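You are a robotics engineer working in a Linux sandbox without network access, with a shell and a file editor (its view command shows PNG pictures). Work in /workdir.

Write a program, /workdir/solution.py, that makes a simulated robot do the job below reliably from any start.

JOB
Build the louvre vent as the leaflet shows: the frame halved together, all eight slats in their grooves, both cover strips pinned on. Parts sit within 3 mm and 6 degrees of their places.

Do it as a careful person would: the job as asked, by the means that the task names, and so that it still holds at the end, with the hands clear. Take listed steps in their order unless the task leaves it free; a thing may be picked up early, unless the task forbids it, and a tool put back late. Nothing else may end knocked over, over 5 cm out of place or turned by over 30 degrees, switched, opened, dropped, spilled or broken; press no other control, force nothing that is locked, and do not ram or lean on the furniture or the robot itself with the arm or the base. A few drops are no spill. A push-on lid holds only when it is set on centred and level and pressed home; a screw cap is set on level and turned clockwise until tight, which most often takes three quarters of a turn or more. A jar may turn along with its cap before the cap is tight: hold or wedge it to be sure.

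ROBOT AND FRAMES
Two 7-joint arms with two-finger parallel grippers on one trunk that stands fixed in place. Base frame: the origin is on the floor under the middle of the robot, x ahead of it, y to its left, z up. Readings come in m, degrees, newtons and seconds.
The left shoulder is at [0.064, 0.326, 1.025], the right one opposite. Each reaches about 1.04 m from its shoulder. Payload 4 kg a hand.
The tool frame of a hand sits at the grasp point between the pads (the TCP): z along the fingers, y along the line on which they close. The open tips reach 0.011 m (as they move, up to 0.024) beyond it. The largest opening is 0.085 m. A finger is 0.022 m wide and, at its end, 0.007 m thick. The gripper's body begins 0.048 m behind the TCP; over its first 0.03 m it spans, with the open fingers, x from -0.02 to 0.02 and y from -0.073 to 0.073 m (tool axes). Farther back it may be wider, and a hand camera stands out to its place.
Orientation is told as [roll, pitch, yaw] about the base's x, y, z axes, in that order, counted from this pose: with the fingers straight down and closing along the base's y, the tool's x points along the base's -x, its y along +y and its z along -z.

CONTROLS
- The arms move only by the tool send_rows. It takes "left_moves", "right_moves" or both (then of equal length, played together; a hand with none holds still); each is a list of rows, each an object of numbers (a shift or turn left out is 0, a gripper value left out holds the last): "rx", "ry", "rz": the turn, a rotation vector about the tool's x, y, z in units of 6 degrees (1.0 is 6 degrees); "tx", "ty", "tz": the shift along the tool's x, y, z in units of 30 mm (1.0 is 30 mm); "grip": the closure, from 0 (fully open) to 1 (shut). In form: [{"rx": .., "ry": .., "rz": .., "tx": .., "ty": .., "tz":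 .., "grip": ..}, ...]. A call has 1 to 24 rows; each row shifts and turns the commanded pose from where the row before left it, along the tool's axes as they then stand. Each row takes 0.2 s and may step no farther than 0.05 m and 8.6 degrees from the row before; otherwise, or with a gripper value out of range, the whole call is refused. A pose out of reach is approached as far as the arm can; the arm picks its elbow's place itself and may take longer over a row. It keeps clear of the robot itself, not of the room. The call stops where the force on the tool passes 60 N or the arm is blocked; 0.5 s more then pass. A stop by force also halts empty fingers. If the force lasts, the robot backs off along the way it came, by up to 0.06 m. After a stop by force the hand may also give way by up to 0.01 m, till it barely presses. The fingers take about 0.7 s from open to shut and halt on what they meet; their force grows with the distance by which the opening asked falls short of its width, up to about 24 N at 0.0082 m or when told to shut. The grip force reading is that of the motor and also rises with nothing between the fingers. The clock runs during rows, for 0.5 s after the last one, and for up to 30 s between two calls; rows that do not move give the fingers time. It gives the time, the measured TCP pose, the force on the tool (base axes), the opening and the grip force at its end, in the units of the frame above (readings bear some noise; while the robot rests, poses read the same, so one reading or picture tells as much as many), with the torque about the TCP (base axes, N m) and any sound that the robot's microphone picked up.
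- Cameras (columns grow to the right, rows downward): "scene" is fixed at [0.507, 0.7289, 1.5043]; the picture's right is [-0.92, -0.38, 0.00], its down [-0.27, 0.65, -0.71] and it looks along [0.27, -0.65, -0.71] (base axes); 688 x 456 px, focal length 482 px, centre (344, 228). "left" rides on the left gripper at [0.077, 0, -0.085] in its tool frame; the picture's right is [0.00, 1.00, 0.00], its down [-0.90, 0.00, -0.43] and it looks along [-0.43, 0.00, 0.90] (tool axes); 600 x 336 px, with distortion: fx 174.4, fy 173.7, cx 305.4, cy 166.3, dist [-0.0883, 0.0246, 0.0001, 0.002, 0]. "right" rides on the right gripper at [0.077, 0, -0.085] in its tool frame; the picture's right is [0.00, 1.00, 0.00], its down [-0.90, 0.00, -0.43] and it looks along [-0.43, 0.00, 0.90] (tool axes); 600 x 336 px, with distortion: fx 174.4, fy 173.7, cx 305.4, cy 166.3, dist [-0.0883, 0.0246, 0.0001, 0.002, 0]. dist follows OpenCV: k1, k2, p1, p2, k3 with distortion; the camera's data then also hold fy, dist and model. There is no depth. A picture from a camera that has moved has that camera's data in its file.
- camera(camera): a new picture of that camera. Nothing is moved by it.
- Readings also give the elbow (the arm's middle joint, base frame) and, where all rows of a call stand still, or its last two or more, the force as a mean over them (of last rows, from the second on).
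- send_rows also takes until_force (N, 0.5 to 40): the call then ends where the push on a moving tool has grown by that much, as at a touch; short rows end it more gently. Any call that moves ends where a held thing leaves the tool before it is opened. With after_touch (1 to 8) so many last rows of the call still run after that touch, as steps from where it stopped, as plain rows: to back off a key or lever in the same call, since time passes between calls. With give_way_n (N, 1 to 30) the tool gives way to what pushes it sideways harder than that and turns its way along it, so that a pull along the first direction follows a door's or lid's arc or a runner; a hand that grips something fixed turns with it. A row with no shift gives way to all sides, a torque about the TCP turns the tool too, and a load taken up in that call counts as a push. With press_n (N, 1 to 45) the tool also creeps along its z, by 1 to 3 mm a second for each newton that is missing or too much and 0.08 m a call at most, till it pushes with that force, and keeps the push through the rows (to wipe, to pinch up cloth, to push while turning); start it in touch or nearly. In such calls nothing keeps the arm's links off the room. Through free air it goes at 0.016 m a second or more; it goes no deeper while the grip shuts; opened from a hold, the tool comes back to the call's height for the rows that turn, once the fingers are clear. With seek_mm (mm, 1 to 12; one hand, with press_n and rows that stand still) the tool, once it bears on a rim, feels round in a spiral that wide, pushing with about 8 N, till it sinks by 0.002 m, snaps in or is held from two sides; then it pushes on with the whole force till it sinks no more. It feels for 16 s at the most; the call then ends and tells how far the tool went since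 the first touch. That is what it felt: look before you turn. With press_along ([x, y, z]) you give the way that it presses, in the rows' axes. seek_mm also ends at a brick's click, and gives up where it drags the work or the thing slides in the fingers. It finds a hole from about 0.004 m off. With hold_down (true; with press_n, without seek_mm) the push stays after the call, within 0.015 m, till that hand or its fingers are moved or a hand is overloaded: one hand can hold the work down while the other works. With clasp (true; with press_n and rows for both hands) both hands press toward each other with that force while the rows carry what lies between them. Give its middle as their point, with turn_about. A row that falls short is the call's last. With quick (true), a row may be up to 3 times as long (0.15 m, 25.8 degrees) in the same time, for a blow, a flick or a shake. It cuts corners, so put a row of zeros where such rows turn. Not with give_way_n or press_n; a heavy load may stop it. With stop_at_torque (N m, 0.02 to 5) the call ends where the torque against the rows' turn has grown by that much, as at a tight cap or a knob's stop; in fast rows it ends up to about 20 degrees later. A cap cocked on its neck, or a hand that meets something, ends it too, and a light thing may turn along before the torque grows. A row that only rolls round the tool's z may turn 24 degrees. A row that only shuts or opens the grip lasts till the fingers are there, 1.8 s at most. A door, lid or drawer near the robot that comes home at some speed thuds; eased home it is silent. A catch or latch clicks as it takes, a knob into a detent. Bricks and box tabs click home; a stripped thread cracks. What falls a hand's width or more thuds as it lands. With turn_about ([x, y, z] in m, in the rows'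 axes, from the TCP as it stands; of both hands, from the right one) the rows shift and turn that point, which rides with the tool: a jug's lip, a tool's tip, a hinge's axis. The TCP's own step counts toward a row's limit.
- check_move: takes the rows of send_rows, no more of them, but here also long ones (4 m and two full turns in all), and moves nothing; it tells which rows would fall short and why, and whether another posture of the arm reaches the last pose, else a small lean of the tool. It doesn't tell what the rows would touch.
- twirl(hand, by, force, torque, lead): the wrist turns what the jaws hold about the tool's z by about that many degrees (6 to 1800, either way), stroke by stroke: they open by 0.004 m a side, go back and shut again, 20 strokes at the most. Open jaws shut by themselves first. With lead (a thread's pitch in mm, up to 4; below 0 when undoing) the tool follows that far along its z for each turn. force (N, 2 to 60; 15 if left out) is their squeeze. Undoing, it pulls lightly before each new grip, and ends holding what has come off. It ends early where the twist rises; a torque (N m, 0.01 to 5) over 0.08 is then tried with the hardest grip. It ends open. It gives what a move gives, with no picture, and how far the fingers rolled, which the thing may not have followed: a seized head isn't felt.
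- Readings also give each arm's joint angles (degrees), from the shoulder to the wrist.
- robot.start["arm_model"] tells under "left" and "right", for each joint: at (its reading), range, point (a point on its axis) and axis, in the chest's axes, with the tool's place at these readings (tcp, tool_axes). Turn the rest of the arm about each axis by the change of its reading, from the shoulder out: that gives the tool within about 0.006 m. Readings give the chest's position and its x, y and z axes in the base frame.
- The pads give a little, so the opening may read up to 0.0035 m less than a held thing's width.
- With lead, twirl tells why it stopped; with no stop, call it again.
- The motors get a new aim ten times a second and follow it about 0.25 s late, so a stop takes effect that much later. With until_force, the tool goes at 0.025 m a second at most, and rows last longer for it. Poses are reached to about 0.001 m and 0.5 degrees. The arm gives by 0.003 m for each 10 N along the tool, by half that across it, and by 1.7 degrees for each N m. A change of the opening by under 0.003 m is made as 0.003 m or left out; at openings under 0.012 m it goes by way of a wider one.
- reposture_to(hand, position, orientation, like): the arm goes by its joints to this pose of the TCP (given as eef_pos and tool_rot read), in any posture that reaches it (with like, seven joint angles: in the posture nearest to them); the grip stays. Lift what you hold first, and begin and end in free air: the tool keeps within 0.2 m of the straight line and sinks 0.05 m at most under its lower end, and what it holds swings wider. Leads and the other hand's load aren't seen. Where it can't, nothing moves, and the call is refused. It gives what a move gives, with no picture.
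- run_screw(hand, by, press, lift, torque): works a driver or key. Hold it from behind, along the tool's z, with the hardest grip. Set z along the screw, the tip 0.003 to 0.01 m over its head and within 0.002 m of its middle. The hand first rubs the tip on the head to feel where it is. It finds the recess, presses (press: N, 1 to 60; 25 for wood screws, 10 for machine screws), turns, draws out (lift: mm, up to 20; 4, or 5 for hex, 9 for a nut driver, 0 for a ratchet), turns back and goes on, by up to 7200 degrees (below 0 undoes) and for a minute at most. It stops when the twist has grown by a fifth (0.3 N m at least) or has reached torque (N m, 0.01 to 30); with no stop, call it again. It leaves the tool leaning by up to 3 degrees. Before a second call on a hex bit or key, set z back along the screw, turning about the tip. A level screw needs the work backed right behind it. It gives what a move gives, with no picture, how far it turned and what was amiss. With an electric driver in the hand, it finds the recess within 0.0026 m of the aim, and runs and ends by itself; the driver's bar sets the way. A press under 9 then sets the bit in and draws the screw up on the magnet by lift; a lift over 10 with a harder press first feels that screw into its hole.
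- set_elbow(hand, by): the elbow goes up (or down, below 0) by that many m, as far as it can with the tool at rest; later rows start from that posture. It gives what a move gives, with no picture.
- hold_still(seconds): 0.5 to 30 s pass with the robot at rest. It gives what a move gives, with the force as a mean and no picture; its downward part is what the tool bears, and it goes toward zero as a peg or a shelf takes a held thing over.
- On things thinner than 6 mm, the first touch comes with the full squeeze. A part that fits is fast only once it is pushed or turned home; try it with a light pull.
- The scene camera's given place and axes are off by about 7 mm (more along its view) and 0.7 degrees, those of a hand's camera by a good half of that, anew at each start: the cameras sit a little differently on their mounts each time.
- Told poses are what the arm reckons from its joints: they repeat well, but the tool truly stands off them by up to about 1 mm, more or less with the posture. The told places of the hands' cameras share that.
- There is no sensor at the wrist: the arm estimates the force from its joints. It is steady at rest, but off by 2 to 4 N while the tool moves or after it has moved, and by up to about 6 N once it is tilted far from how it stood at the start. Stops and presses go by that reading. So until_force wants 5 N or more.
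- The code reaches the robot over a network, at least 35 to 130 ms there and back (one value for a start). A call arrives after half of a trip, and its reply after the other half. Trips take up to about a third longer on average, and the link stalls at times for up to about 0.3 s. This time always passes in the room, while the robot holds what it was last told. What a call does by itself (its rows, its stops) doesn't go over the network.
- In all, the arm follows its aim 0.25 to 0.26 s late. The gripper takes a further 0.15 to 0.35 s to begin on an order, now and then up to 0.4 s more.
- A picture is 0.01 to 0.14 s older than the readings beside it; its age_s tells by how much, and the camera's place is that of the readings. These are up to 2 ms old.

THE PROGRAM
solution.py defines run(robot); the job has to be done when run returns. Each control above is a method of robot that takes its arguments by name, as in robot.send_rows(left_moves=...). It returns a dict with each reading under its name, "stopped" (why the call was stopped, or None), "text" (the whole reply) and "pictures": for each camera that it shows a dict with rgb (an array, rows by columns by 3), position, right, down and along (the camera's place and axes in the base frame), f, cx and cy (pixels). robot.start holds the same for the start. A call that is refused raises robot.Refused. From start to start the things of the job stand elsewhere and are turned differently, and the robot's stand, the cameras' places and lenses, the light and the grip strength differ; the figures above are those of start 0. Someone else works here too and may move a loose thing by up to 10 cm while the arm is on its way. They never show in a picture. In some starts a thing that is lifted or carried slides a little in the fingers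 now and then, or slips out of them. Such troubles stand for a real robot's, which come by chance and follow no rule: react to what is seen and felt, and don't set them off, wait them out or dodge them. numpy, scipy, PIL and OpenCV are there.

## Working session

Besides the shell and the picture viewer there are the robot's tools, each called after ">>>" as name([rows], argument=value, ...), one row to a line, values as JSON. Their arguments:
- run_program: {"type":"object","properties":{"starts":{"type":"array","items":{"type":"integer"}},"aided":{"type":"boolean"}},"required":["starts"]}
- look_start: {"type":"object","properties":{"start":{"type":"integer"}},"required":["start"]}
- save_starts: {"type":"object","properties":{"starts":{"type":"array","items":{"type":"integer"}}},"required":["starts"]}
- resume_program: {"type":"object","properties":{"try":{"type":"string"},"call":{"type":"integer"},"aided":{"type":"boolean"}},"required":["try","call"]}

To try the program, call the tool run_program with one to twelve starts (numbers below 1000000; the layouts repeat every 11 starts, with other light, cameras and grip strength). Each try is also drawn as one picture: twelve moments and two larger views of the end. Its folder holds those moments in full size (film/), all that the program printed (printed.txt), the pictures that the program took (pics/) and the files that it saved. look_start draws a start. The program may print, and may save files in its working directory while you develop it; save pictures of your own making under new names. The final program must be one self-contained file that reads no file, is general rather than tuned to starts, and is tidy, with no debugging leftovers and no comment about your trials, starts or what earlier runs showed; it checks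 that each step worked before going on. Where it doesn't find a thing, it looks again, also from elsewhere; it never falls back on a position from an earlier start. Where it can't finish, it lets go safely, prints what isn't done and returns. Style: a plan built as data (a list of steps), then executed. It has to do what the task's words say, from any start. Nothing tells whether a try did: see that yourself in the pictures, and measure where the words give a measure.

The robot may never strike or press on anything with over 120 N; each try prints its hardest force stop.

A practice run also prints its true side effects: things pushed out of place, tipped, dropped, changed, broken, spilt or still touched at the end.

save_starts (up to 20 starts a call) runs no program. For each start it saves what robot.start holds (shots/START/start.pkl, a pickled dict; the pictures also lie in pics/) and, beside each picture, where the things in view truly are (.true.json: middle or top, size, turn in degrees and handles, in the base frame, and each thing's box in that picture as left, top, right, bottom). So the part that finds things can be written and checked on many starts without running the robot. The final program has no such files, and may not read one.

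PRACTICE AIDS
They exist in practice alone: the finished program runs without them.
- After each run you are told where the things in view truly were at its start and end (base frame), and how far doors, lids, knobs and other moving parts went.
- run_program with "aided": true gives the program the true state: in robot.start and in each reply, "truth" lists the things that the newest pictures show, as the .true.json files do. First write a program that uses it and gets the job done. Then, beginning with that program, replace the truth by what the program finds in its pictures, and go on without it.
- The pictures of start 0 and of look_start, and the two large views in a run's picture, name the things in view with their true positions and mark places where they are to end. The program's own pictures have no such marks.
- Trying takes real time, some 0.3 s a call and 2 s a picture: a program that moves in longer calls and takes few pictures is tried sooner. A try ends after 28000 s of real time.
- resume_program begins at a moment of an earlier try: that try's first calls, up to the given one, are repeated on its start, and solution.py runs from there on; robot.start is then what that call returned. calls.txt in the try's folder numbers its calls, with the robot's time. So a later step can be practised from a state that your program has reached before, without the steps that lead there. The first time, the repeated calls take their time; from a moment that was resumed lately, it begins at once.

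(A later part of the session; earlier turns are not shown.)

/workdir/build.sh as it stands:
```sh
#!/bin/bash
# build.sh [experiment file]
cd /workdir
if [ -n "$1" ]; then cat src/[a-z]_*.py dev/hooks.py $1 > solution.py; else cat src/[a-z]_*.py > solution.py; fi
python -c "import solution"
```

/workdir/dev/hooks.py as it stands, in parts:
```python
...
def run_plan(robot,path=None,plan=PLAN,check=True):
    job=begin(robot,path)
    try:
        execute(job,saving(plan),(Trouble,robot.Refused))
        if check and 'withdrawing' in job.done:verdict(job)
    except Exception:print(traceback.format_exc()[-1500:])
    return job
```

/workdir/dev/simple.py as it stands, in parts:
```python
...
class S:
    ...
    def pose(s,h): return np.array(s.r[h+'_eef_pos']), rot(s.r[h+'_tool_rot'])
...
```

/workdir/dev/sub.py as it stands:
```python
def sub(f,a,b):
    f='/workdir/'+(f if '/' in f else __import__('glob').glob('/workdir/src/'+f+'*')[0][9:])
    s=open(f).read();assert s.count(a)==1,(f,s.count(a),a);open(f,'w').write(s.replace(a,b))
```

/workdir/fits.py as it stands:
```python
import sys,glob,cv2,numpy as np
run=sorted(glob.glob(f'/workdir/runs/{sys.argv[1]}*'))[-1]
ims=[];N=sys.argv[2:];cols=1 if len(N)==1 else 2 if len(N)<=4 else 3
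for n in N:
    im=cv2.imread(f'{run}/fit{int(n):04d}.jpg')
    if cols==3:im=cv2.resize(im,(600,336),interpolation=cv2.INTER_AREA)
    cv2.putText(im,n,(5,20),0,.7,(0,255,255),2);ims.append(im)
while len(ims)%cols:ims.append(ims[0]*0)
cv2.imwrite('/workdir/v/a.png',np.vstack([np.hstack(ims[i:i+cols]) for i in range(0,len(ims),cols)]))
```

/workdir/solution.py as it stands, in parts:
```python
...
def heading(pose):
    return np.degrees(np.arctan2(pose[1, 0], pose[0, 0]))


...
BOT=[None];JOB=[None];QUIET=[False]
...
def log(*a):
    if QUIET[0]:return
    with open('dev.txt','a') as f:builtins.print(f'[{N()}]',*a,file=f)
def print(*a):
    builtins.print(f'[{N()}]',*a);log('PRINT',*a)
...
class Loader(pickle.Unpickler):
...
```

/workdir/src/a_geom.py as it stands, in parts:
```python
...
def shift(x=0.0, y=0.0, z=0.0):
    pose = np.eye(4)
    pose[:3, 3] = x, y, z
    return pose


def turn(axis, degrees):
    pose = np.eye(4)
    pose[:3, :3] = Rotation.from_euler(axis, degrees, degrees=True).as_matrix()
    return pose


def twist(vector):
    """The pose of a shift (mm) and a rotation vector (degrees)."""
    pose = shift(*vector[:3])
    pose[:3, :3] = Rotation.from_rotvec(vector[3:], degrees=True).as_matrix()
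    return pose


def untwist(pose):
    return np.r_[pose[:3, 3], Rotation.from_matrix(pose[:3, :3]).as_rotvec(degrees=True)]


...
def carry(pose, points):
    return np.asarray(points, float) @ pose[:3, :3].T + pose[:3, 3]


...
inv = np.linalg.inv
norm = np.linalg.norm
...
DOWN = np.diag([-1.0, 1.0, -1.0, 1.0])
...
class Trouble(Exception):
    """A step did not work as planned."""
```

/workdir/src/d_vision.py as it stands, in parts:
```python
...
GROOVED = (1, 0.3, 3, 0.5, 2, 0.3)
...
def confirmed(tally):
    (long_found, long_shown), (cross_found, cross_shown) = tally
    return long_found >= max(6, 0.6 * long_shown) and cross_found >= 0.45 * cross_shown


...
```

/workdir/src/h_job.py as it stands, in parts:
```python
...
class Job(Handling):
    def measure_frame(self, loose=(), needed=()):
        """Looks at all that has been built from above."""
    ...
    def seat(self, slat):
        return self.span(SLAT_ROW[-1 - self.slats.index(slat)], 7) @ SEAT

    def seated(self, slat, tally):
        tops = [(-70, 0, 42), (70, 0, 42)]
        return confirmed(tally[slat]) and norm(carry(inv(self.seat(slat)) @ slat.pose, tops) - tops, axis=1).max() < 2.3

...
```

View /workdir/v/a.png

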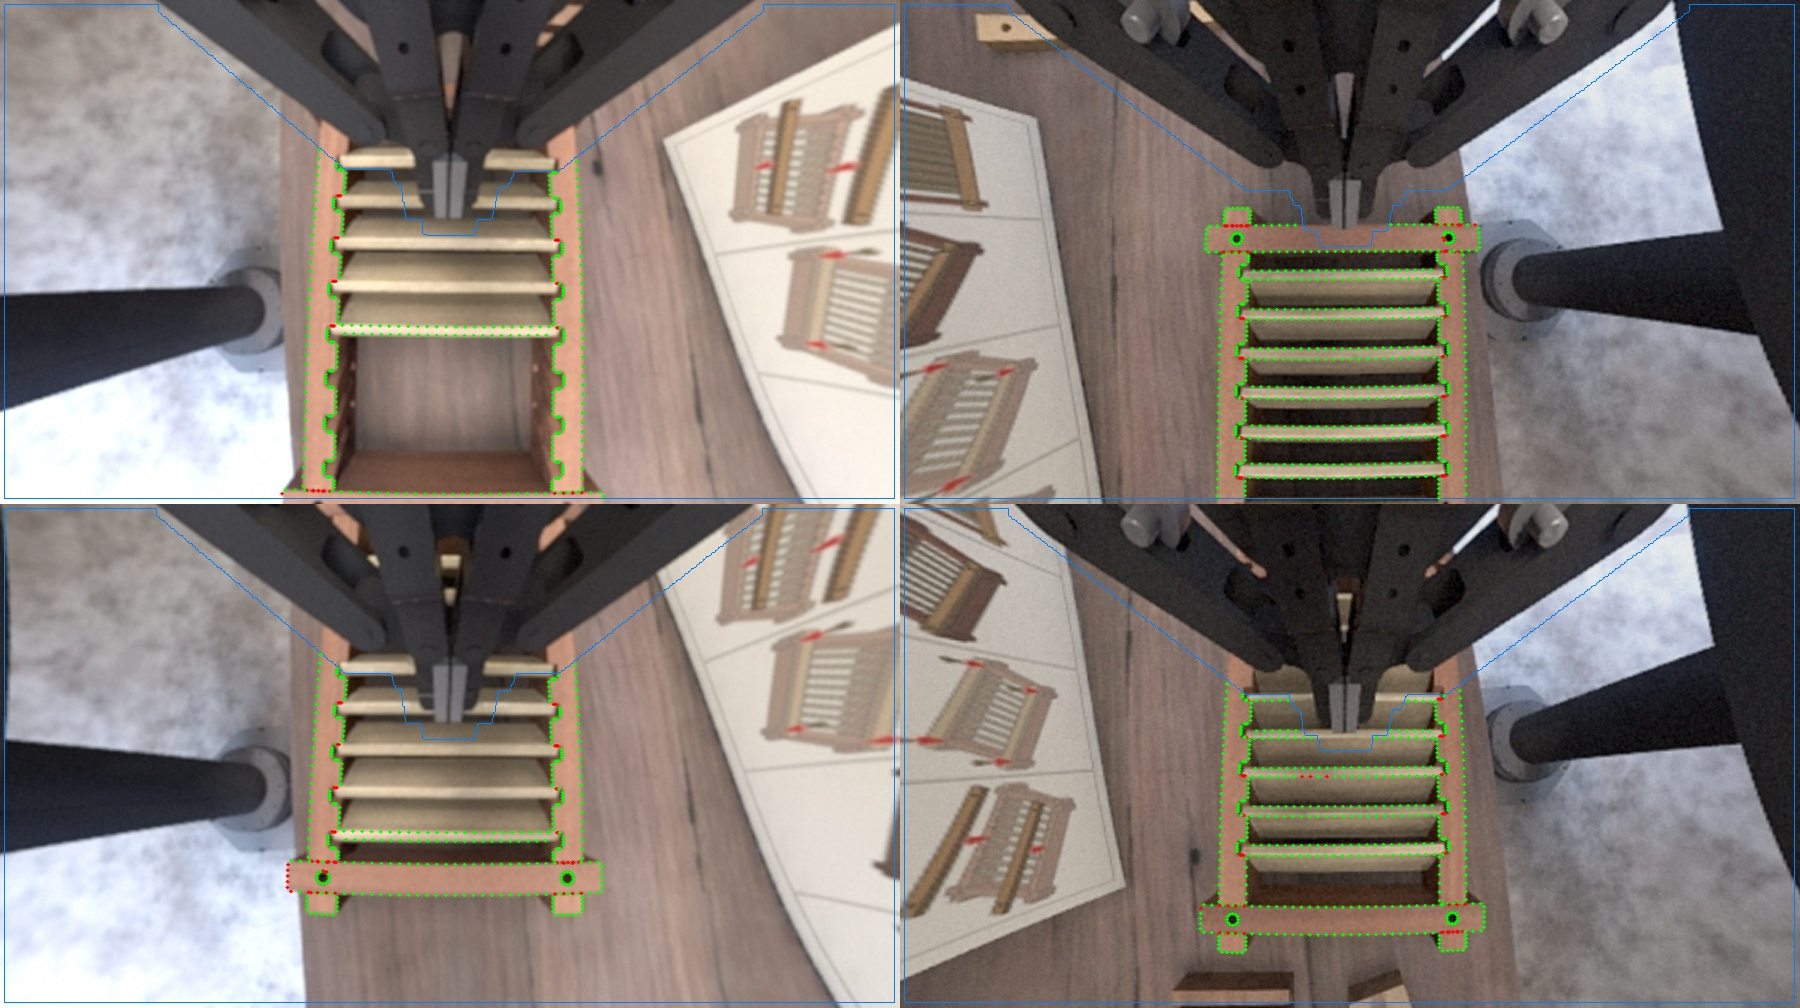

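```bash
cd /workdir && python - <<'E'
import sys;sys.path.insert(0,'dev')
from sub import sub
sub('h_','''        tops = [(-70, 0, 42), (70, 0, 42)]
        return confirmed(tally[slat]) and norm(carry(inv(self.seat(slat)) @ slat.pose, tops) - tops, axis=1).max() < 2.3
''','''        """After a look: whether the slat was seen, and standing proud at neither end."""
        proud = carry(inv(self.seat(slat)) @ slat.pose, [(-70, 0, 42), (70, 0, 42)])[:, 2] - 42
        slat.pose = self.seat(slat)
        return confirmed(tally[slat]) and -5 < proud.min() and proud.max() < 2.2
''')
sub('h_','''        tally = self.measure_frame(dict.fromkeys(self.slats, GROOVED))
        for slat in self.slats:
            if not self.seated(slat, tally):
                self.done.discard(slat.name)
                raise Trouble(f'the {slat.name} has shifted')
''','''        tally = self.measure_frame(dict.fromkeys(self.slats, GROOVED))
        shifted = {slat.name for slat in self.slats if not self.seated(slat, tally)}
        if shifted:
            self.done -= shifted
            raise Trouble('not all slats lie home')
''')
sub('h_','''        slat.base, slat.upset = self.frame, False
        for pressed''','''        slat.pose, slat.base, slat.upset = self.seat(slat), self.frame, False
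        for pressed''')
sub('h_','''            slat.pose = self.seat(slat)
            station''','''            station''')
E
cat > dev/res.py <<'E'
def run(robot):run_plan(robot,'/workdir/runs/025_start3/state0274.pkl')
E
./build.sh dev/res.py
```

```text
(no output)
```

>>> resume_program(try="025_start3", call=274, aided=true)

```text
start 3: the program ran to its end; ended at 670 s after 224 calls; force stops 0; side effects: none; picture: runs/026_start3/film.png
truly, at the start (base frame, m): far vent side middle [0.775, 0.002, 0.762], turned -91.0 degrees; near vent side middle [0.631, -0.016, 0.762], turned -90.0 degrees; vent end middle [0.732, -0.232, 0.762], turned -86.0 degrees; cover strip middle [0.811, -0.351, 0.746], turned 1.0 degrees; vent end middle [0.739, -0.277, 0.762], turned -89.0 degrees; cover strip middle [0.767, -0.419, 0.746], turned 4.0 degrees; louvre slat middle [0.778, 0.46, 0.769], turned -94.0 degrees; louvre slat middle [0.776, 0.431, 0.769], turned -94.0 degrees; louvre slat middle [0.774, 0.403, 0.769], turned -94.0 degrees; louvre slat middle [0.772, 0.374, 0.769], turned -94.0 degrees; louvre slat middle [0.77, 0.345, 0.769], turned -94.0 degrees; louvre slat middle [0.768, 0.316, 0.769], turned -94.0 degrees; louvre slat middle [0.766, 0.287, 0.769], turned -94.0 degrees; louvre slat middle [0.764, 0.258, 0.769], turned -94.0 degrees; headed pin middle [0.613, 0.386, 0.769], turned -76.0 degrees; headed pin middle [0.623, 0.349, 0.769], turned -76.0 degrees
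truly, at the end (base frame, m): far vent side middle [0.732, 0.035, 0.762], turned -96.0 degrees; near vent side middle [0.573, 0.051, 0.762], turned -96.0 degrees; vent end middle [0.666, 0.182, 0.762], turned -96.0 degrees; cover strip middle [0.732, 0.035, 0.79], turned 84.0 degrees; vent end middle [0.638, -0.097, 0.762], turned -96.0 degrees; cover strip middle [0.572, 0.051, 0.79], turned 84.0 degrees; louvre slat middle [0.642, -0.059, 0.764], turned -96.0 degrees; louvre slat middle [0.645, -0.03, 0.764], turned -96.0 degrees; louvre slat middle [0.649, -0.001, 0.764], turned -96.0 degrees; louvre slat middle [0.65, 0.028, 0.764], turned -96.0 degrees; louvre slat middle [0.653, 0.057, 0.764], turned -96.0 degrees; louvre slat middle [0.657, 0.086, 0.764], turned -96.0 degrees; louvre slat middle [0.66, 0.115, 0.764], turned -96.0 degrees; louvre slat middle [0.662, 0.143, 0.764], turned -96.0 degrees; headed pin middle [0.587, 0.19, 0.789], turned -65.0 degrees; headed pin middle [0.558, -0.088, 0.789], turned -108.0 degrees
[493] The louvre vent is built.
[498] VERDICT 0.7 0.9 1.3 0.6 1.5 1.3 2.0 0.8 0.7 0.8 0.7 1.2 0.6 0.7 ? 0.8 ? 0.1
```

```bash
cd /workdir && grep -v "  move" runs/026_start3/dev.txt | grep -v "   frame\|   end \|   slat\|SEATED\|far side\|near side" | cut -c1-170
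```

```text
[274] ---- begin checking the slats
[279] fit right 2 warp [ 0.03 -0.08 -0.39 -0.    0.03  0.  ] ((6, 4, 2.5, 2),)
[279] ==== checking the slats
[279] ---- begin squaring the louvre
[283] fit right 2 warp [ 0.06  0.22 -0.72 -0.01  0.03  0.01] ((6, 4, 2.5, 2),)
[283] SIDE_ERRORS [0.76 1.39]
[283] ==== squaring the louvre
[283] ---- begin cover strip 1
[285] fit right 1 warp [ 0.    0.01  0.02 -0.03  0.   -0.  ] ((6, 4, 2.5, 2),)
[285]        cover strip 1  [ 0.04 -0.61 -0.   -0.    0.    0.12] [[97, 97], [11, 11]]  TRUE [-0.3  0.8  0.1]
[290] fit right 1 warp [ 0.    0.01 -0.57 -0.04  0.01  0.  ] ((6, 4, 2.5, 2),)
[290]        cover strip 1 HELD [ 0.36  0.01 -0.08 -0.01  0.07  0.08] [[44, 44], [0, 0]]  TRUE [0.1 0.4 0.8]
[290] NOTE_GRIP 0.2
[295] fit right 1 warp [-0.    0.01 -0.32  0.01 -0.06 -0.  ] ((6, 4, 2.5, 2),)
[295]        cover strip 1  [ 0.    1.17 -0.    0.    0.   -0.  ] [[94, 96], [11, 11]]  TRUE [-0.3  0.2  0.1]
[295] ==== cover strip 1
[295] ---- begin cover strip 2
[297] fit right 1 warp [-0.01  0.01  0.08 -0.05 -0.   -0.  ] ((6, 4, 2.5, 2),)
[297]        cover strip 2  [-0.29 -0.39 -0.   -0.    0.    0.13] [[97, 97], [11, 11]]  TRUE [-0.2 -0.   0.1]
[302] fit right 1 warp [ 0.01 -0.01 -0.03 -0.02  0.02 -0.  ] ((6, 4, 2.5, 2),)
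[302]        cover strip 1  [ 0.55  0.08  0.   -0.   -0.    0.11] [[83, 83], [3, 3]]  TRUE [-0.9  0.1  0.1]
[302]        cover strip 2 HELD [ 0.27 -0.   -1.6  -0.6   0.05 -0.23] [[43, 44], [0, 0]]  TRUE [-0.4  0.6  1.3]
[302] NOTE_GRIP 3.5
[307] fit right 1 warp [-0.01  0.01 -0.06  0.03  0.06  0.  ] ((6, 4, 2.5, 2),)
[307]        cover strip 1  [-1.06 -0.13  0.    0.   -0.    0.02] [[88, 88], [11, 11]]  TRUE [0.2 0.3 0.1]
[307]        cover strip 2  [-0.42 -0.06 -0.   -0.   -0.   -0.16] [[94, 96], [11, 11]]  TRUE [0.3 0.1 0.1]
[307] ==== cover strip 2
[307] ---- begin pin 1
[310] fit left 1 warp [ 0.    0.09 -0.09 -0.01  0.01  0.01] ((6, 4, 2.5, 2),)
[310]        pin block  [-0.06  0.23  0.    0.    0.    0.01] [[37, 38], [12, 14]]  
[314] CAN_FOLLOW True
[314] CHOOSE_ROUTE [array([ 718., -105.,  779.])]
[316] fit left 1 warp [ 0.02 -0.03  0.04  0.02  0.01  0.02] ((6, 4, 2.5, 2),)
[316]        cover strip 1  [ 0.67  0.8  -0.    0.    0.   -0.27] [[74, 83], [9, 11]]  TRUE [-0.5 -0.5  0.1]
[316]        cover strip 2  [ 0.62  1.22  0.    0.    0.   -0.09] [[0, 0], [0, 0]] missed TRUE [-0.4 -1.1  0.1]
[316]        pin 1 HELD [ 0.  0.  0. -0. -0. -0.] [[0, 0], [0, 7]] missed TRUE [-264.5  379.6  -68.4] BIG at [0.623, 0.349, 0.769] yaw -76.0 tilt 0
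[316] NOTE_GRIP inf
[324] FEEL 0.0 9s
[324] SINK [0. 0.] 10s
[329] FEEL 4.7
[335] FEEL 4.6 6s
[341] FEEL 4.6 5s
[347] FEEL 4.7 6s
[354] FEEL 0.0 9s
[354] SINK [-1.7  0. ] 48s
[361] PRESS -0.3 7s
[361] ==== pin 1
[361] ---- begin pin 2
[363] fit left 1 warp [ 0.    0.04 -0.04 -0.01  0.    0.  ] ((6, 4, 2.5, 2),)
[363]        pin block  [-0.1   0.23  0.    0.   -0.   -0.12] [[41, 42], [14, 14]]  
[367] CAN_FOLLOW True
[367] CHOOSE_ROUTE [array([747., 175., 779.])]
[369] fit left 1 warp [-0.01 -0.08  0.07  0.04  0.01  0.01] ((6, 4, 2.5, 2),)
[369]        cover strip 1  [-0.32 -0.07 -0.   -0.    0.    0.16] [[74, 79], [11, 11]]  TRUE [-0.2 -0.5  0.1]
[369]        cover strip 2  [-0.25 -0.28  0.   -0.    0.   -0.09] [[0, 0], [0, 0]] missed TRUE [-0.1 -0.8  0.1]
[369]        pin 2 HELD [-0.2  -0.01 -0.05  0.   -0.   -0.  ] [[0, 2], [0, 7]] missed TRUE [-68.1 202.8 -69.4] BIG at [0.623, 0.349, 0.769] yaw -76.0 tilt 0
[369] NOTE_GRIP inf
[377] FEEL 0.0 9s
[377] SINK [0. 0.] 10s
[382] FEEL 4.7 6s
[388] FEEL 4.6 6s
[394] FEEL 4.6 10s
[400] FEEL 4.7 10s
[407] FEEL 0.0 11s
[407] SINK [-1.7  0. ] 62s
[414] PRESS -0.1 7s
[414] ==== pin 2
[414] ---- begin pin 3
[416] fit left 1 warp [-0.  0. -0. -0. -0. -0.] ((6, 4, 2.5, 2),)
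[416]        pin block  [ 0.06 -0.11  0.   -0.   -0.    0.01] [[44, 44], [16, 16]]  
[420] CAN_FOLLOW True
[420] CHOOSE_ROUTE [array([559., -89., 779.])]
[422] fit left 1 warp [ 0.    0.04 -0.04  0.03  0.06  0.06] ((6, 4, 2.5, 2),)
[422]        cover strip 1  [-0.41 -0.02 -0.    0.    0.    0.31] [[22, 22], [4, 4]]  TRUE [ 0.2 -0.4  0.1]
[422]        cover strip 2  [ 0.44 -0.18  0.    0.    0.    0.12] [[69, 83], [9, 11]]  TRUE [-0.5 -0.7  0.1]
[422]        pin 3 HELD [ 0.  0.  0.  0. -0.  0.] [[0, 0], [0, 7]] missed TRUE [-1.5  0.   0.8]
[422] NOTE_GRIP inf
[430] FEEL 0.0 13s
[430] SINK [0. 0.] 14s
[436] FEEL 0.0 7s
[436] SINK [0. 0.] 8s
[443] PRESS -0.4 6s
[443] ==== pin 3
[443] ---- begin pin 4
[445] fit left 1 warp [-0.   -0.07  0.06  0.    0.01  0.01] ((6, 4, 2.5, 2),)
[445]        pin block  [-0.19 -0.1  -0.    0.   -0.    0.01] [[47, 47], [16, 16]]  
[449] CAN_FOLLOW True
[449] CHOOSE_ROUTE [array([587., 189., 779.])]
[451] fit left 1 warp [-0.01 -0.23  0.21  0.03  0.01  0.01] ((6, 4, 2.5, 2),)
[451]        cover strip 1  [ 0.22 -1.06  0.   -0.   -0.   -0.17] [[35, 35], [0, 0]]  TRUE [0.  0.6 0.1]
[451]        cover strip 2  [-0.67  0.46 -0.   -0.   -0.   -0.43] [[64, 79], [11, 11]]  TRUE [ 0.  -0.1  0.1]
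[451]        pin 4 HELD [-0.  0.  0. -0.  0.  0.] [[0, 0], [0, 7]] missed TRUE [-2.7  0.6 -0.4] BIG at [0.585, 0.188, 0.837] yaw -71.0 tilt 1
[451] NOTE_GRIP inf
[457] FEEL 7.1 8s
[466] FEEL 0.0 8s
[466] SINK [1.8 0. ] 21s
[472] FEEL 0.0 8s
[472] SINK [0. 0.] 10s
[479] PRESS -0.1 6s
[479] ==== pin 4
[479] ---- begin last check
[484] fit right 2 warp [ 0.02  0.27 -0.16 -0.    0.03 -0.01] ((6, 4, 2.5, 2),)
[484]        cover strip 1  [-0.13 -0.    0.    0.   -0.   -0.26] [[134, 134], [10, 10]]  TRUE [0.1 0.6 0.1]
[484]        cover strip 2  [-0.83 -0.49 -0.   -0.   -0.    0.13] [[130, 134], [9, 10]]  TRUE [-0.1  0.2  0.1]
[484] SIDE_ERRORS [0.78 1.44]
[491] fit right 2 warp [ 0.    0.34 -0.42 -0.06 -0.   -0.  ] ((6, 4, 2.5, 2),)
[491]        cover strip 1  [ 0.07 -0.05  0.   -0.   -0.    0.  ] [[132, 133], [10, 10]]  TRUE [0.1 0.7 0.1]
[491]        cover strip 2  [ 0.07  1.43 -0.   -0.   -0.    0.05] [[132, 134], [10, 10]]  TRUE [-0.3 -0.2  0.1]
[491] SIDE_ERRORS [0.78 0.  ]
[491] ==== last check
[491] ---- begin withdrawing
[493] ==== withdrawing
[493] PRINT The louvre vent is built.
[498] PRINT VERDICT 0.7 0.9 1.3 0.6 1.5 1.3 2.0 0.8 0.7 0.8 0.7 1.2 0.6 0.7 ? 0.8 ? 0.1
```

View /workdir/runs/026_start3/film.png

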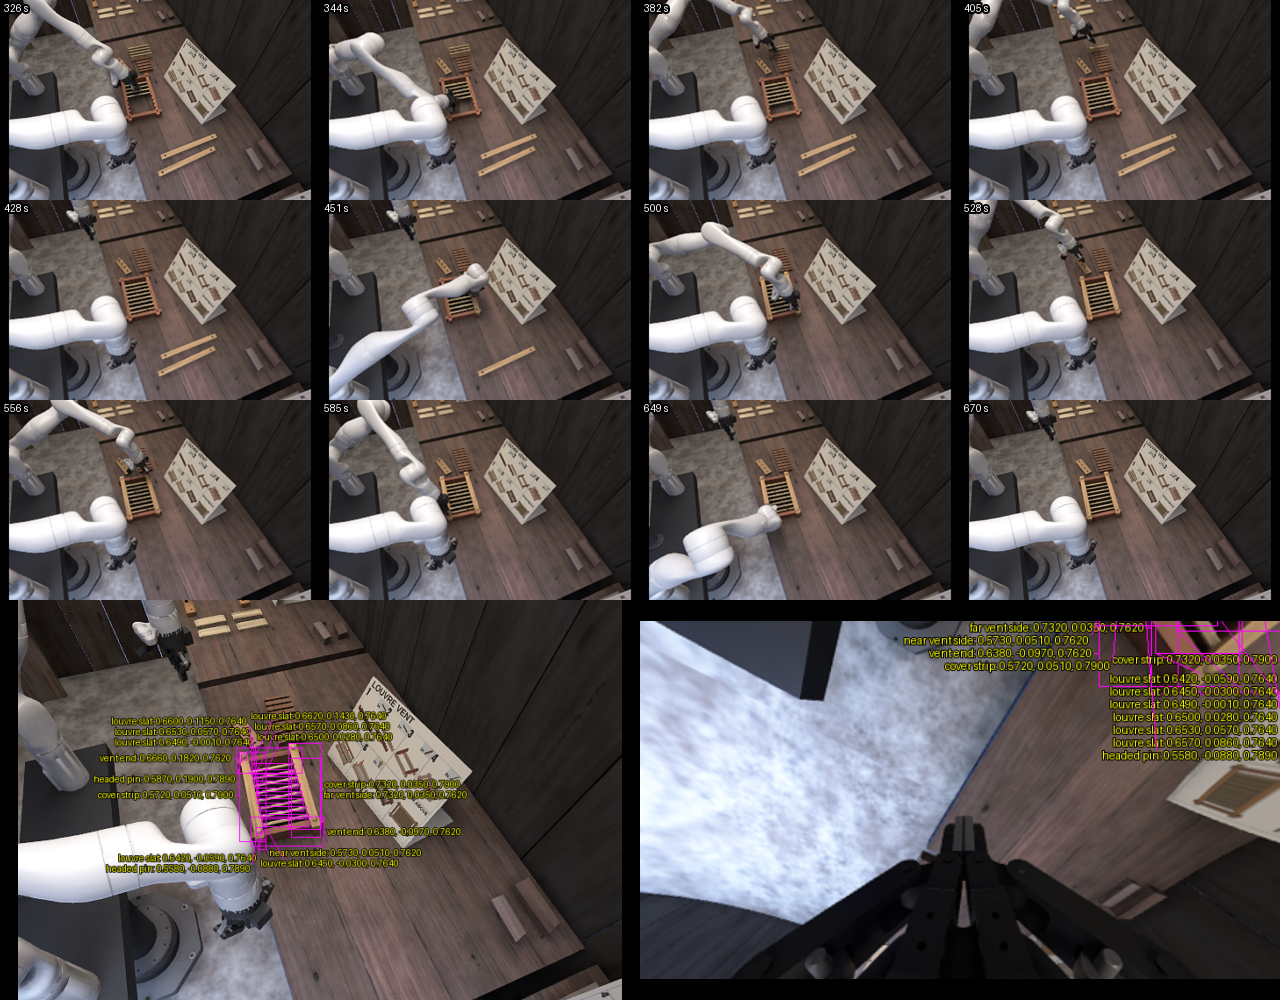

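```bash
cd /workdir && python fits.py 026 310 316 369 451
```

```text
(no output)
```

View /workdir/v/a.png

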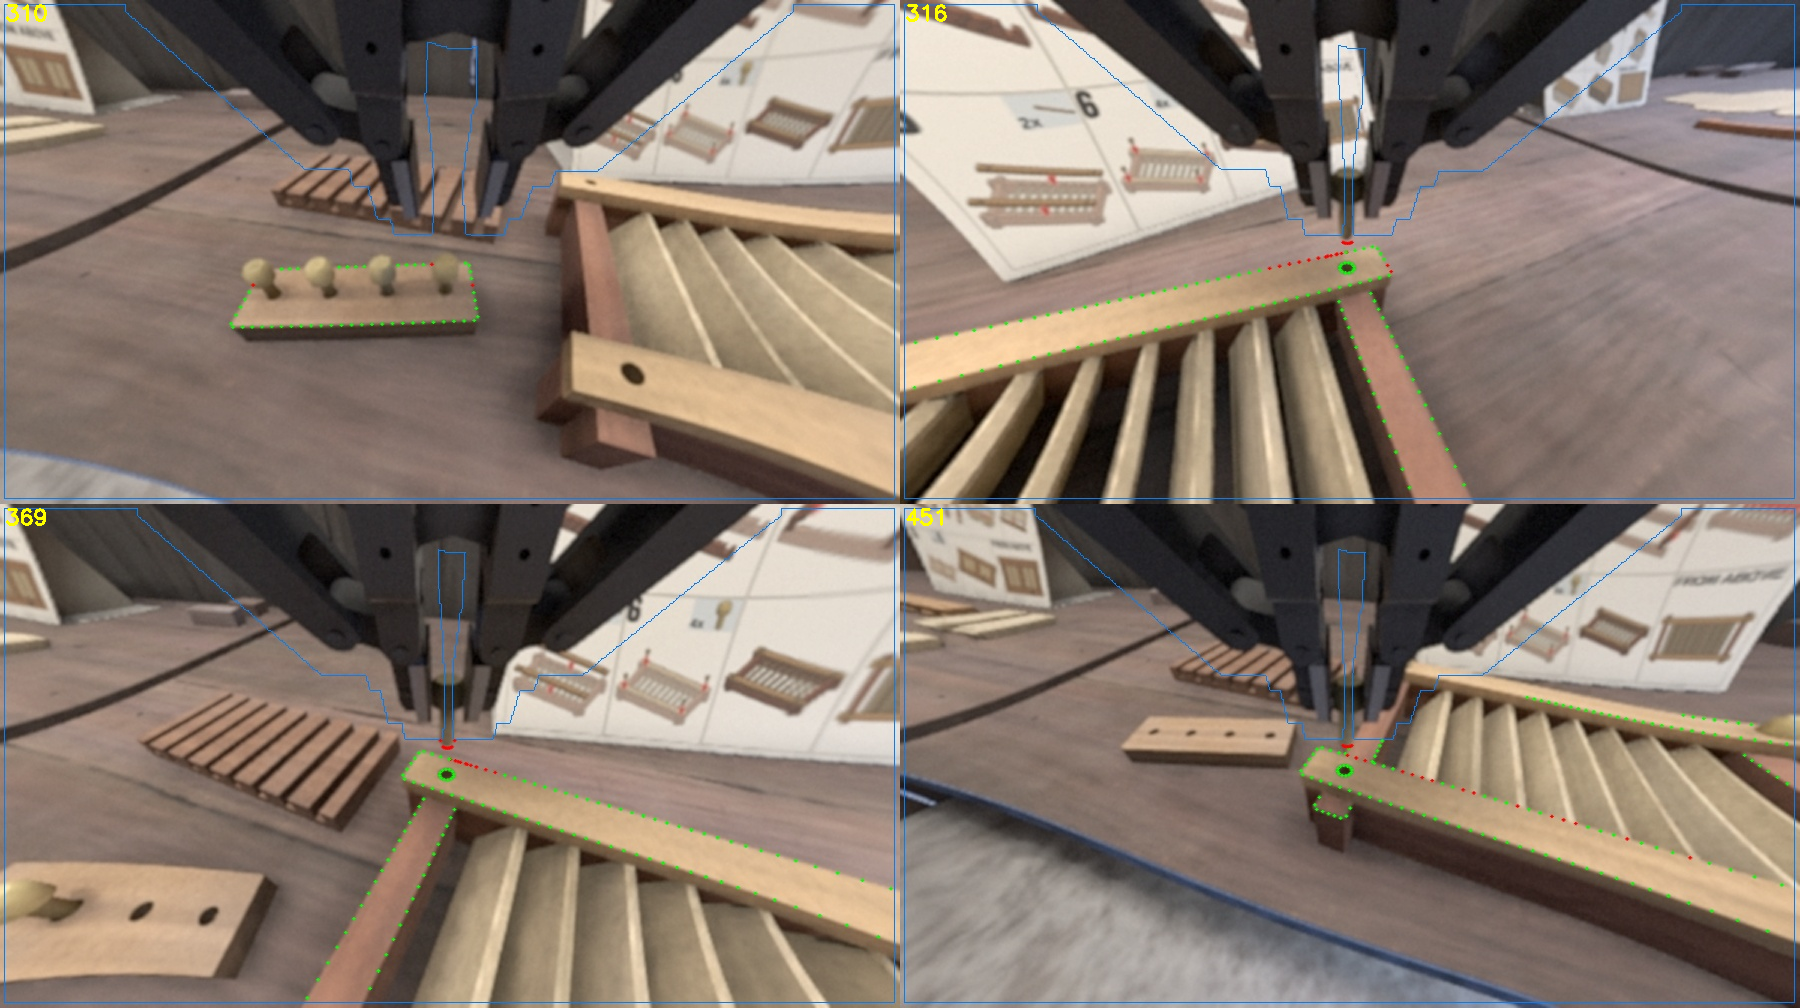

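```bash
cd /workdir && cat dev/logbot.py && ls runs/026_start3/pics | head -50 | tr '\n' ' ' && cat > dev/q.py <<'E'
import sys;sys.path.insert(0,'/workdir')
import solution as S, numpy as np, pickle
from solution import *
def load(path):
    S.BOT[0]=None
    return S.Loader(open(path,'rb')).load()
E
python - <<'E'
import sys;sys.path.insert(0,'/workdir/dev')
from q import *
j=load('/workdir/runs/026_start3/state0307.pkl')
for p in j.pins:print(p.pose[:3,3],heading(p.pose))
L=pickle.load(open('/workdir/runs/026_start3/log.pkl','rb')) if 0 else None
E
grep "  move" runs/026_start3/dev.txt | awk -F'[][]' '$2>=308 && $2<=362' | cut -c1-150
```

```text
"""Development wrapper: records every call and reply."""
import pickle, time
class LogBot:
    def __init__(self, robot):
        self._r = robot; self.start = robot.start; self.Refused = robot.Refused
        self.f = open('log.pkl', 'wb'); pickle.dump(('start', {}, dict(robot.start)), self.f); self.n = 0
    def note(self, tag, data):
        pickle.dump(('note', tag, data), self.f); self.f.flush()
    def __getattr__(self, name):
        fn = getattr(self._r, name)
        def call(**kw):
            r = fn(**kw); self.n += 1; self.last = r; self.r_time = r.get("time_s", self.__dict__.get("r_time"))
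            pickle.dump((name, kw, dict(r)), self.f); self.f.flush()
            return r
        return call
def load(path):
    out = []
    with open(path, 'rb') as f:
        while True:
            try: out.append(pickle.load(f))
            except EOFError: return out
317_left.json 317_left.png 321_right.json 321_right.png 323_right.json 323_right.png 325_right.json 325_right.png 327_right.json 327_right.png 329_right.json 329_right.png 334_right.json 334_right.png 340_right.json 340_right.png 342_right.json 342_right.png 347_right.json 347_right.png 352_right.json 352_right.png 356_left.json 356_left.png 362_left.json 362_left.png 411_left.json 411_left.png 417_left.json 417_left.png 465_left.json 465_left.png 471_left.json 471_left.png 495_left.json 495_left.png 501_left.json 501_left.png 533_right.json 533_right.png 535_right.json 535_right.png 541_right.json 541_right.png 543_right.json 543_right.png 547_right.json 547_right.png 549_right.json 549_right.png [0] [639.85 274.25 749.87] 12.0
[0] [631.95 311.42 749.87] 12.0
[0] [624.05 348.58 749.87] 12.0
[0] [616.15 385.75 749.87] 12.0
[308]   move right [ 479.7 -399.8 1020.1] err [-0.23  0.22  0.3 ] F [-3.2  1.1 -3.5] w 40.0 st 523 
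[309]   move left [632.4 272.6 850.8] err [ 0.56 -0.02  0.53] F [ 0.8 -0.9  0.3] w 26.0 st 489 
[311]   move left [631.7 272.7 825.5] err [-0.02 -0.07 -0.05] F [ 0.5 -1.6 -0.1] w 26.0 st 482 
[312]   move left [632.1 272.8 795.1] err [ 0.38  0.02 -0.45] F [ 1.  -0.7  0.1] w 26.0 st 478 
[315]   move left [ 711.1 -100.7  863.1] err [0.41 0.81 0.08] F [ 0.9  0.7 -0.2] w 15.9 st 688 
[317]   move left [ 709.9 -100.2  846.4] err [-0.89  0.48 -0.48] F [ 1.  -1.6 -1. ] w 15.9 st 684 
[318]   move left [ 710.  -100.5  845. ] err [-0.54  0.14  0.12] F [ 1.1 -1.5 -0.8] w 15.9 st 684 
[319]   move left [ 710.  -100.4  842.5] err [-0.58  0.25 -0.55] F [ 0.8 -1.2 -0.8] w 15.9 st 683 
[320]   move left [ 710.1 -100.4  841.2] err [-0.52  0.26 -0.01] F [ 0.5 -0.9 -0.8] w 15.9 st 683 
[321]   move left [ 710.  -100.7  839.8] err [-0.66 -0.04  0.42] F [ 0.8 -0.7 -0.7] w 15.9 st 683 
[322]   move left [ 709.9 -100.6  837.2] err [-0.8   0.07 -0.35] F [ 0.4 -0.8  0.1] w 15.9 st 682 
[323]   move left [ 710.  -100.7  836. ] err [-0.74 -0.03  0.29] F [ 0.2 -0.9  0.5] w 15.9 st 682 
[324]   move left [ 709.6 -100.8  834.5] err [-1.18 -0.12  0.62] F [ 0.3 -1.   0.3] w 15.9 st 682 
[325]   move left [ 710.9 -100.9  833.1] err [-0.38  0.44  0.23] F [ 0.9 -1.   0.7] w 15.9 st 683 
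[326]   move left [ 710.8 -101.1  830.9] err [-0.48  0.24 -0.27] F [ 0.7 -0.5  0.7] w 15.9 st 682 
[327]   move left [ 710.7 -101.2  830. ] err [-0.58  0.14  0.53] F [ 0.7 -0.5  1.1] w 15.9 st 682 
[328]   move left [ 711.1 -101.3  829.1] err [-0.18  0.04  1.33] F [ 1.1 -0.5  2.5] w 15.9 st 682 
[329]   move left [ 711.1 -101.3  829.1] err [-0.18  0.04  3.03] F [0.  0.2 5. ] w 15.9 st 682 
[330]   move left [ 710.9 -101.1  833.2] err [-0.38  0.24  0.33] F [ 1.  -0.7  0. ] w 15.9 st 683 
[331]   move left [ 712.6 -101.5  833.1] err [-0.24  0.5   0.23] F [ 1.  -0.1 -0.2] w 15.9 st 684 
[332]   move left [ 712.6 -101.7  831.4] err [-0.24  0.3   0.23] F [0.9 0.1 0.7] w 15.9 st 684 
[333]   move left [ 712.5 -101.5  829.7] err [-0.34  0.5   0.23] F [ 0.6 -0.1  0.1] w 15.9 st 684 
[334]   move left [ 712.6 -101.7  829.1] err [-0.24  0.3   1.33] F [ 0.1 -0.2  2.5] w 15.9 st 684 
[335]   move left [ 712.7 -101.7  829. ] err [-0.14  0.3   2.93] F [-0.5  0.4  4.2] w 15.9 st 683 
[336]   move left [ 712.6 -101.8  833.5] err [-0.24  0.2   0.63] F [ 1.  -0.1  1. ] w 15.9 st 685 
[337]   move left [ 711.9 -100.3  833.2] err [-0.73  0.02  0.33] F [ 1.7 -0.8  0.9] w 15.9 st 683 
[338]   move left [ 712.3 -100.5  830.7] err [-0.33 -0.18 -0.47] F [ 0.8 -1.   0.5] w 15.9 st 683 
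[339]   move left [ 712.2 -100.6  830. ] err [-0.43 -0.28  0.53] F [ 0.6 -0.7  1. ] w 15.9 st 683 
[340]   move left [ 712.1 -100.7  829. ] err [-0.53 -0.39  1.23] F [ 0.3 -1.3  2.7] w 15.9 st 683 
[341]   move left [ 712.1 -100.7  829. ] err [-0.53 -0.39  2.93] F [-0.5 -0.8  5.4] w 15.9 st 682 
[342]   move left [ 711.8 -100.2  833.5] err [-0.83  0.12  0.63] F [-1.6 -0.6  1.1] w 15.9 st 683 
[343]   move left [710.9 -99.9 832.9] err [-0.16 -0.24  0.03] F [-0.9 -0.6  0.8] w 15.9 st 682 
[344]   move left [710.2 -99.6 831.7] err [-0.86  0.06  0.53] F [-1.1 -0.8  1.1] w 15.9 st 681 
[345]   move left [710.3 -99.6 829.7] err [-0.76  0.05  0.23] F [-1.  -0.9  0.8] w 15.9 st 681 
[346]   move left [710.2 -99.9 829.1] err [-0.86 -0.25  1.33] F [-0.7 -1.4  2.3] w 15.9 st 681 
[347]   move left [710.3 -99.8 829.1] err [-0.76 -0.15  3.03] F [-1.7 -1.6  4.9] w 15.9 st 680 
[348]   move left [710.1 -99.3 833.2] err [-0.96  0.36  0.33] F [ 0.2 -0.9  0.7] w 15.9 st 682 
[349]   move left [ 708.8 -100.2  832.9] err [-0.91  0.48  0.03] F [0.5 0.  0.8] w 15.9 st 681 
[350]   move left [ 708.9 -100.3  830.7] err [-0.81  0.38 -0.47] F [ 0.8 -0.7  0.1] w 15.9 st 680 
[351]   move left [ 708.9 -100.1  829.8] err [-0.81  0.58  0.33] F [ 1.2 -1.2  0.2] w 15.9 st 680 
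[352]   move left [ 709.  -100.7  828. ] err [-0.71 -0.02  0.23] F [ 1.5 -1.7  0.9] w 15.9 st 680 
[353]   move left [ 708.9 -100.8  826. ] err [-0.81 -0.12 -0.07] F [ 1.2 -2.   0.7] w 15.9 st 680 
[354]   move left [ 708.8 -100.7  824.5] err [-0.91 -0.02  0.13] F [ 1.1 -1.5  0.1] w 15.9 st 680 
[356]   move left [ 708.2 -100.9  854.7] err [-1.51 -0.21  0.33] F [ 0.6 -1.   0. ] w 26.4 st 684 
[357]   move left [ 720.3 -104.4  858.3] err [-0.16  0.83  0.22] F [ 0.9  0.  -0.7] w 0.0 st 698 
[358]   move left [ 720.3 -104.3  858.3] err [-0.16  0.93  0.22] F [ 1.1 -0.2 -0.7] w 0.0 st 698 
[360]   move left [ 720.7 -105.3  833.8] err [ 0.25 -0.09  2.72] F [ 0.5 -1.   3.8] w 0.0 st 694 
[361]   move left [ 719.6 -105.   856.5] err [-0.86  0.23 -1.58] F [ 0.5 -0.5 -1. ] w 0.0 st 698 
[362]   move left [622.9 310.1 851.5] err [-0.92  0.14  0.96] F [ 1.9 -1.8  0.4] w 26.0 st 476 
```

```bash
cd /workdir && cat > dev/armerr.py <<'E'
import sys,glob;sys.path.insert(0,'/workdir/dev')
from q import *
from logbot import load as L
rows=[]
for run in sorted(glob.glob('/workdir/runs/02[1-6]*')):
    log=L(run+'/log.pkl')
    for hn in('left','right'):
        pose=lambda r:shift(*1000*np.array(r[hn+'_eef_pos']))@turn('xyz',np.array(r[hn+'_tool_rot']))@DOWN
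        seq=[];prev=None
        for name,kw,r in log:
            if name in('camera','check_move','note'):continue
            if name=='send_rows' and hn+'_moves' not in kw:continue
            if name!='send_rows' or r['stopped'] or prev is None:
                prev=pose(r) if hn+'_eef_pos' in r else None;seq.append(None);continue
            D=np.eye(4);n=0
            for row in kw[hn+'_moves']:
                v=np.array([row.get(k,0) for k in('tx','ty','tz','rx','ry','rz')])*[30,30,30,6,6,6];D=D@twist(v);n+=norm(v[:3])
            p=pose(r);e=untwist(inv(prev@D)@p);seq.append((n,e,norm(r[hn+'_contact_force']),hn));prev=p
        rows+=seq
# e is the change of the arm's error over a move
for lo,hi in((0,.01),(.01,2.5),(2.5,5),(5,12),(12,30),(30,70),(70,150),(150,2000)):
    E=np.array([r[1] for r in rows if r and lo<=r[0]<hi and r[2]<4.5])
    if len(E):print(lo,hi,len(E),1.48*np.median(abs(E),0))
for lo,hi in((.01,2.5),(2.5,12),(12,70)):
    P=np.array([[a[1],b[1]] for a,b in zip(rows,rows[1:]) if a and b and lo<=b[0]<hi and a[0]<70 and a[0]>5 and a[2]<4.5 and b[2]<4.5 and abs(a[1]).max()<2 and abs(b[1]).max()<2])
    print('corr',lo,hi,len(P),np.array([np.corrcoef(P[:,0,k],P[:,1,k])[0,1] for k in range(6)]))
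E
python dev/armerr.py
```

```text
[0] 0 0.01 87 [0.21 0.14 0.26 0.   0.   0.  ]
[0] 0.01 2.5 212 [0.4  0.25 0.73 0.   0.   0.  ]
[0] 2.5 5 19 [0.65 0.53 0.44 0.07 0.14 0.06]
[0] 5 12 38 [0.87 0.42 0.87 0.1  0.18 0.06]
[0] 12 30 127 [0.62 0.51 0.6  0.09 0.08 0.1 ]
[0] 30 70 84 [0.62 0.45 0.62 0.07 0.06 0.03]
[0] 70 150 138 [0.63 0.49 0.58 0.16 0.19 0.2 ]
[0] 150 2000 211 [0.69 0.86 0.75 0.17 0.18 0.2 ]
[0] corr 0.01 2.5 18 [-0.41 -0.05 -0.65 -0.46 -0.19  0.36]
[0] corr 2.5 12 11 [-0.44 -0.42  0.02 -0.08 -0.33  0.48]
[0] corr 12 70 95 [-0.58 -0.42 -0.36 -0.23 -0.35 -0.38]
```

```bash
cd /workdir && python - <<'E'
import sys;sys.path.insert(0,'/workdir/dev')
from q import *
ims=[]
for n in (362,417,471,501):
    im=cv2.imread(f'runs/026_start3/pics/{n}_left.png')[::-1,::-1]
    im=(255*(im/255.)**.7).astype(np.uint8)
    ims.append(cv2.resize(im[100:200,270:330],None,fx=7,fy=7,interpolation=cv2.INTER_CUBIC))
cv2.imwrite('v/a.png',np.hstack(ims))
E
```

```text
(no output)
```

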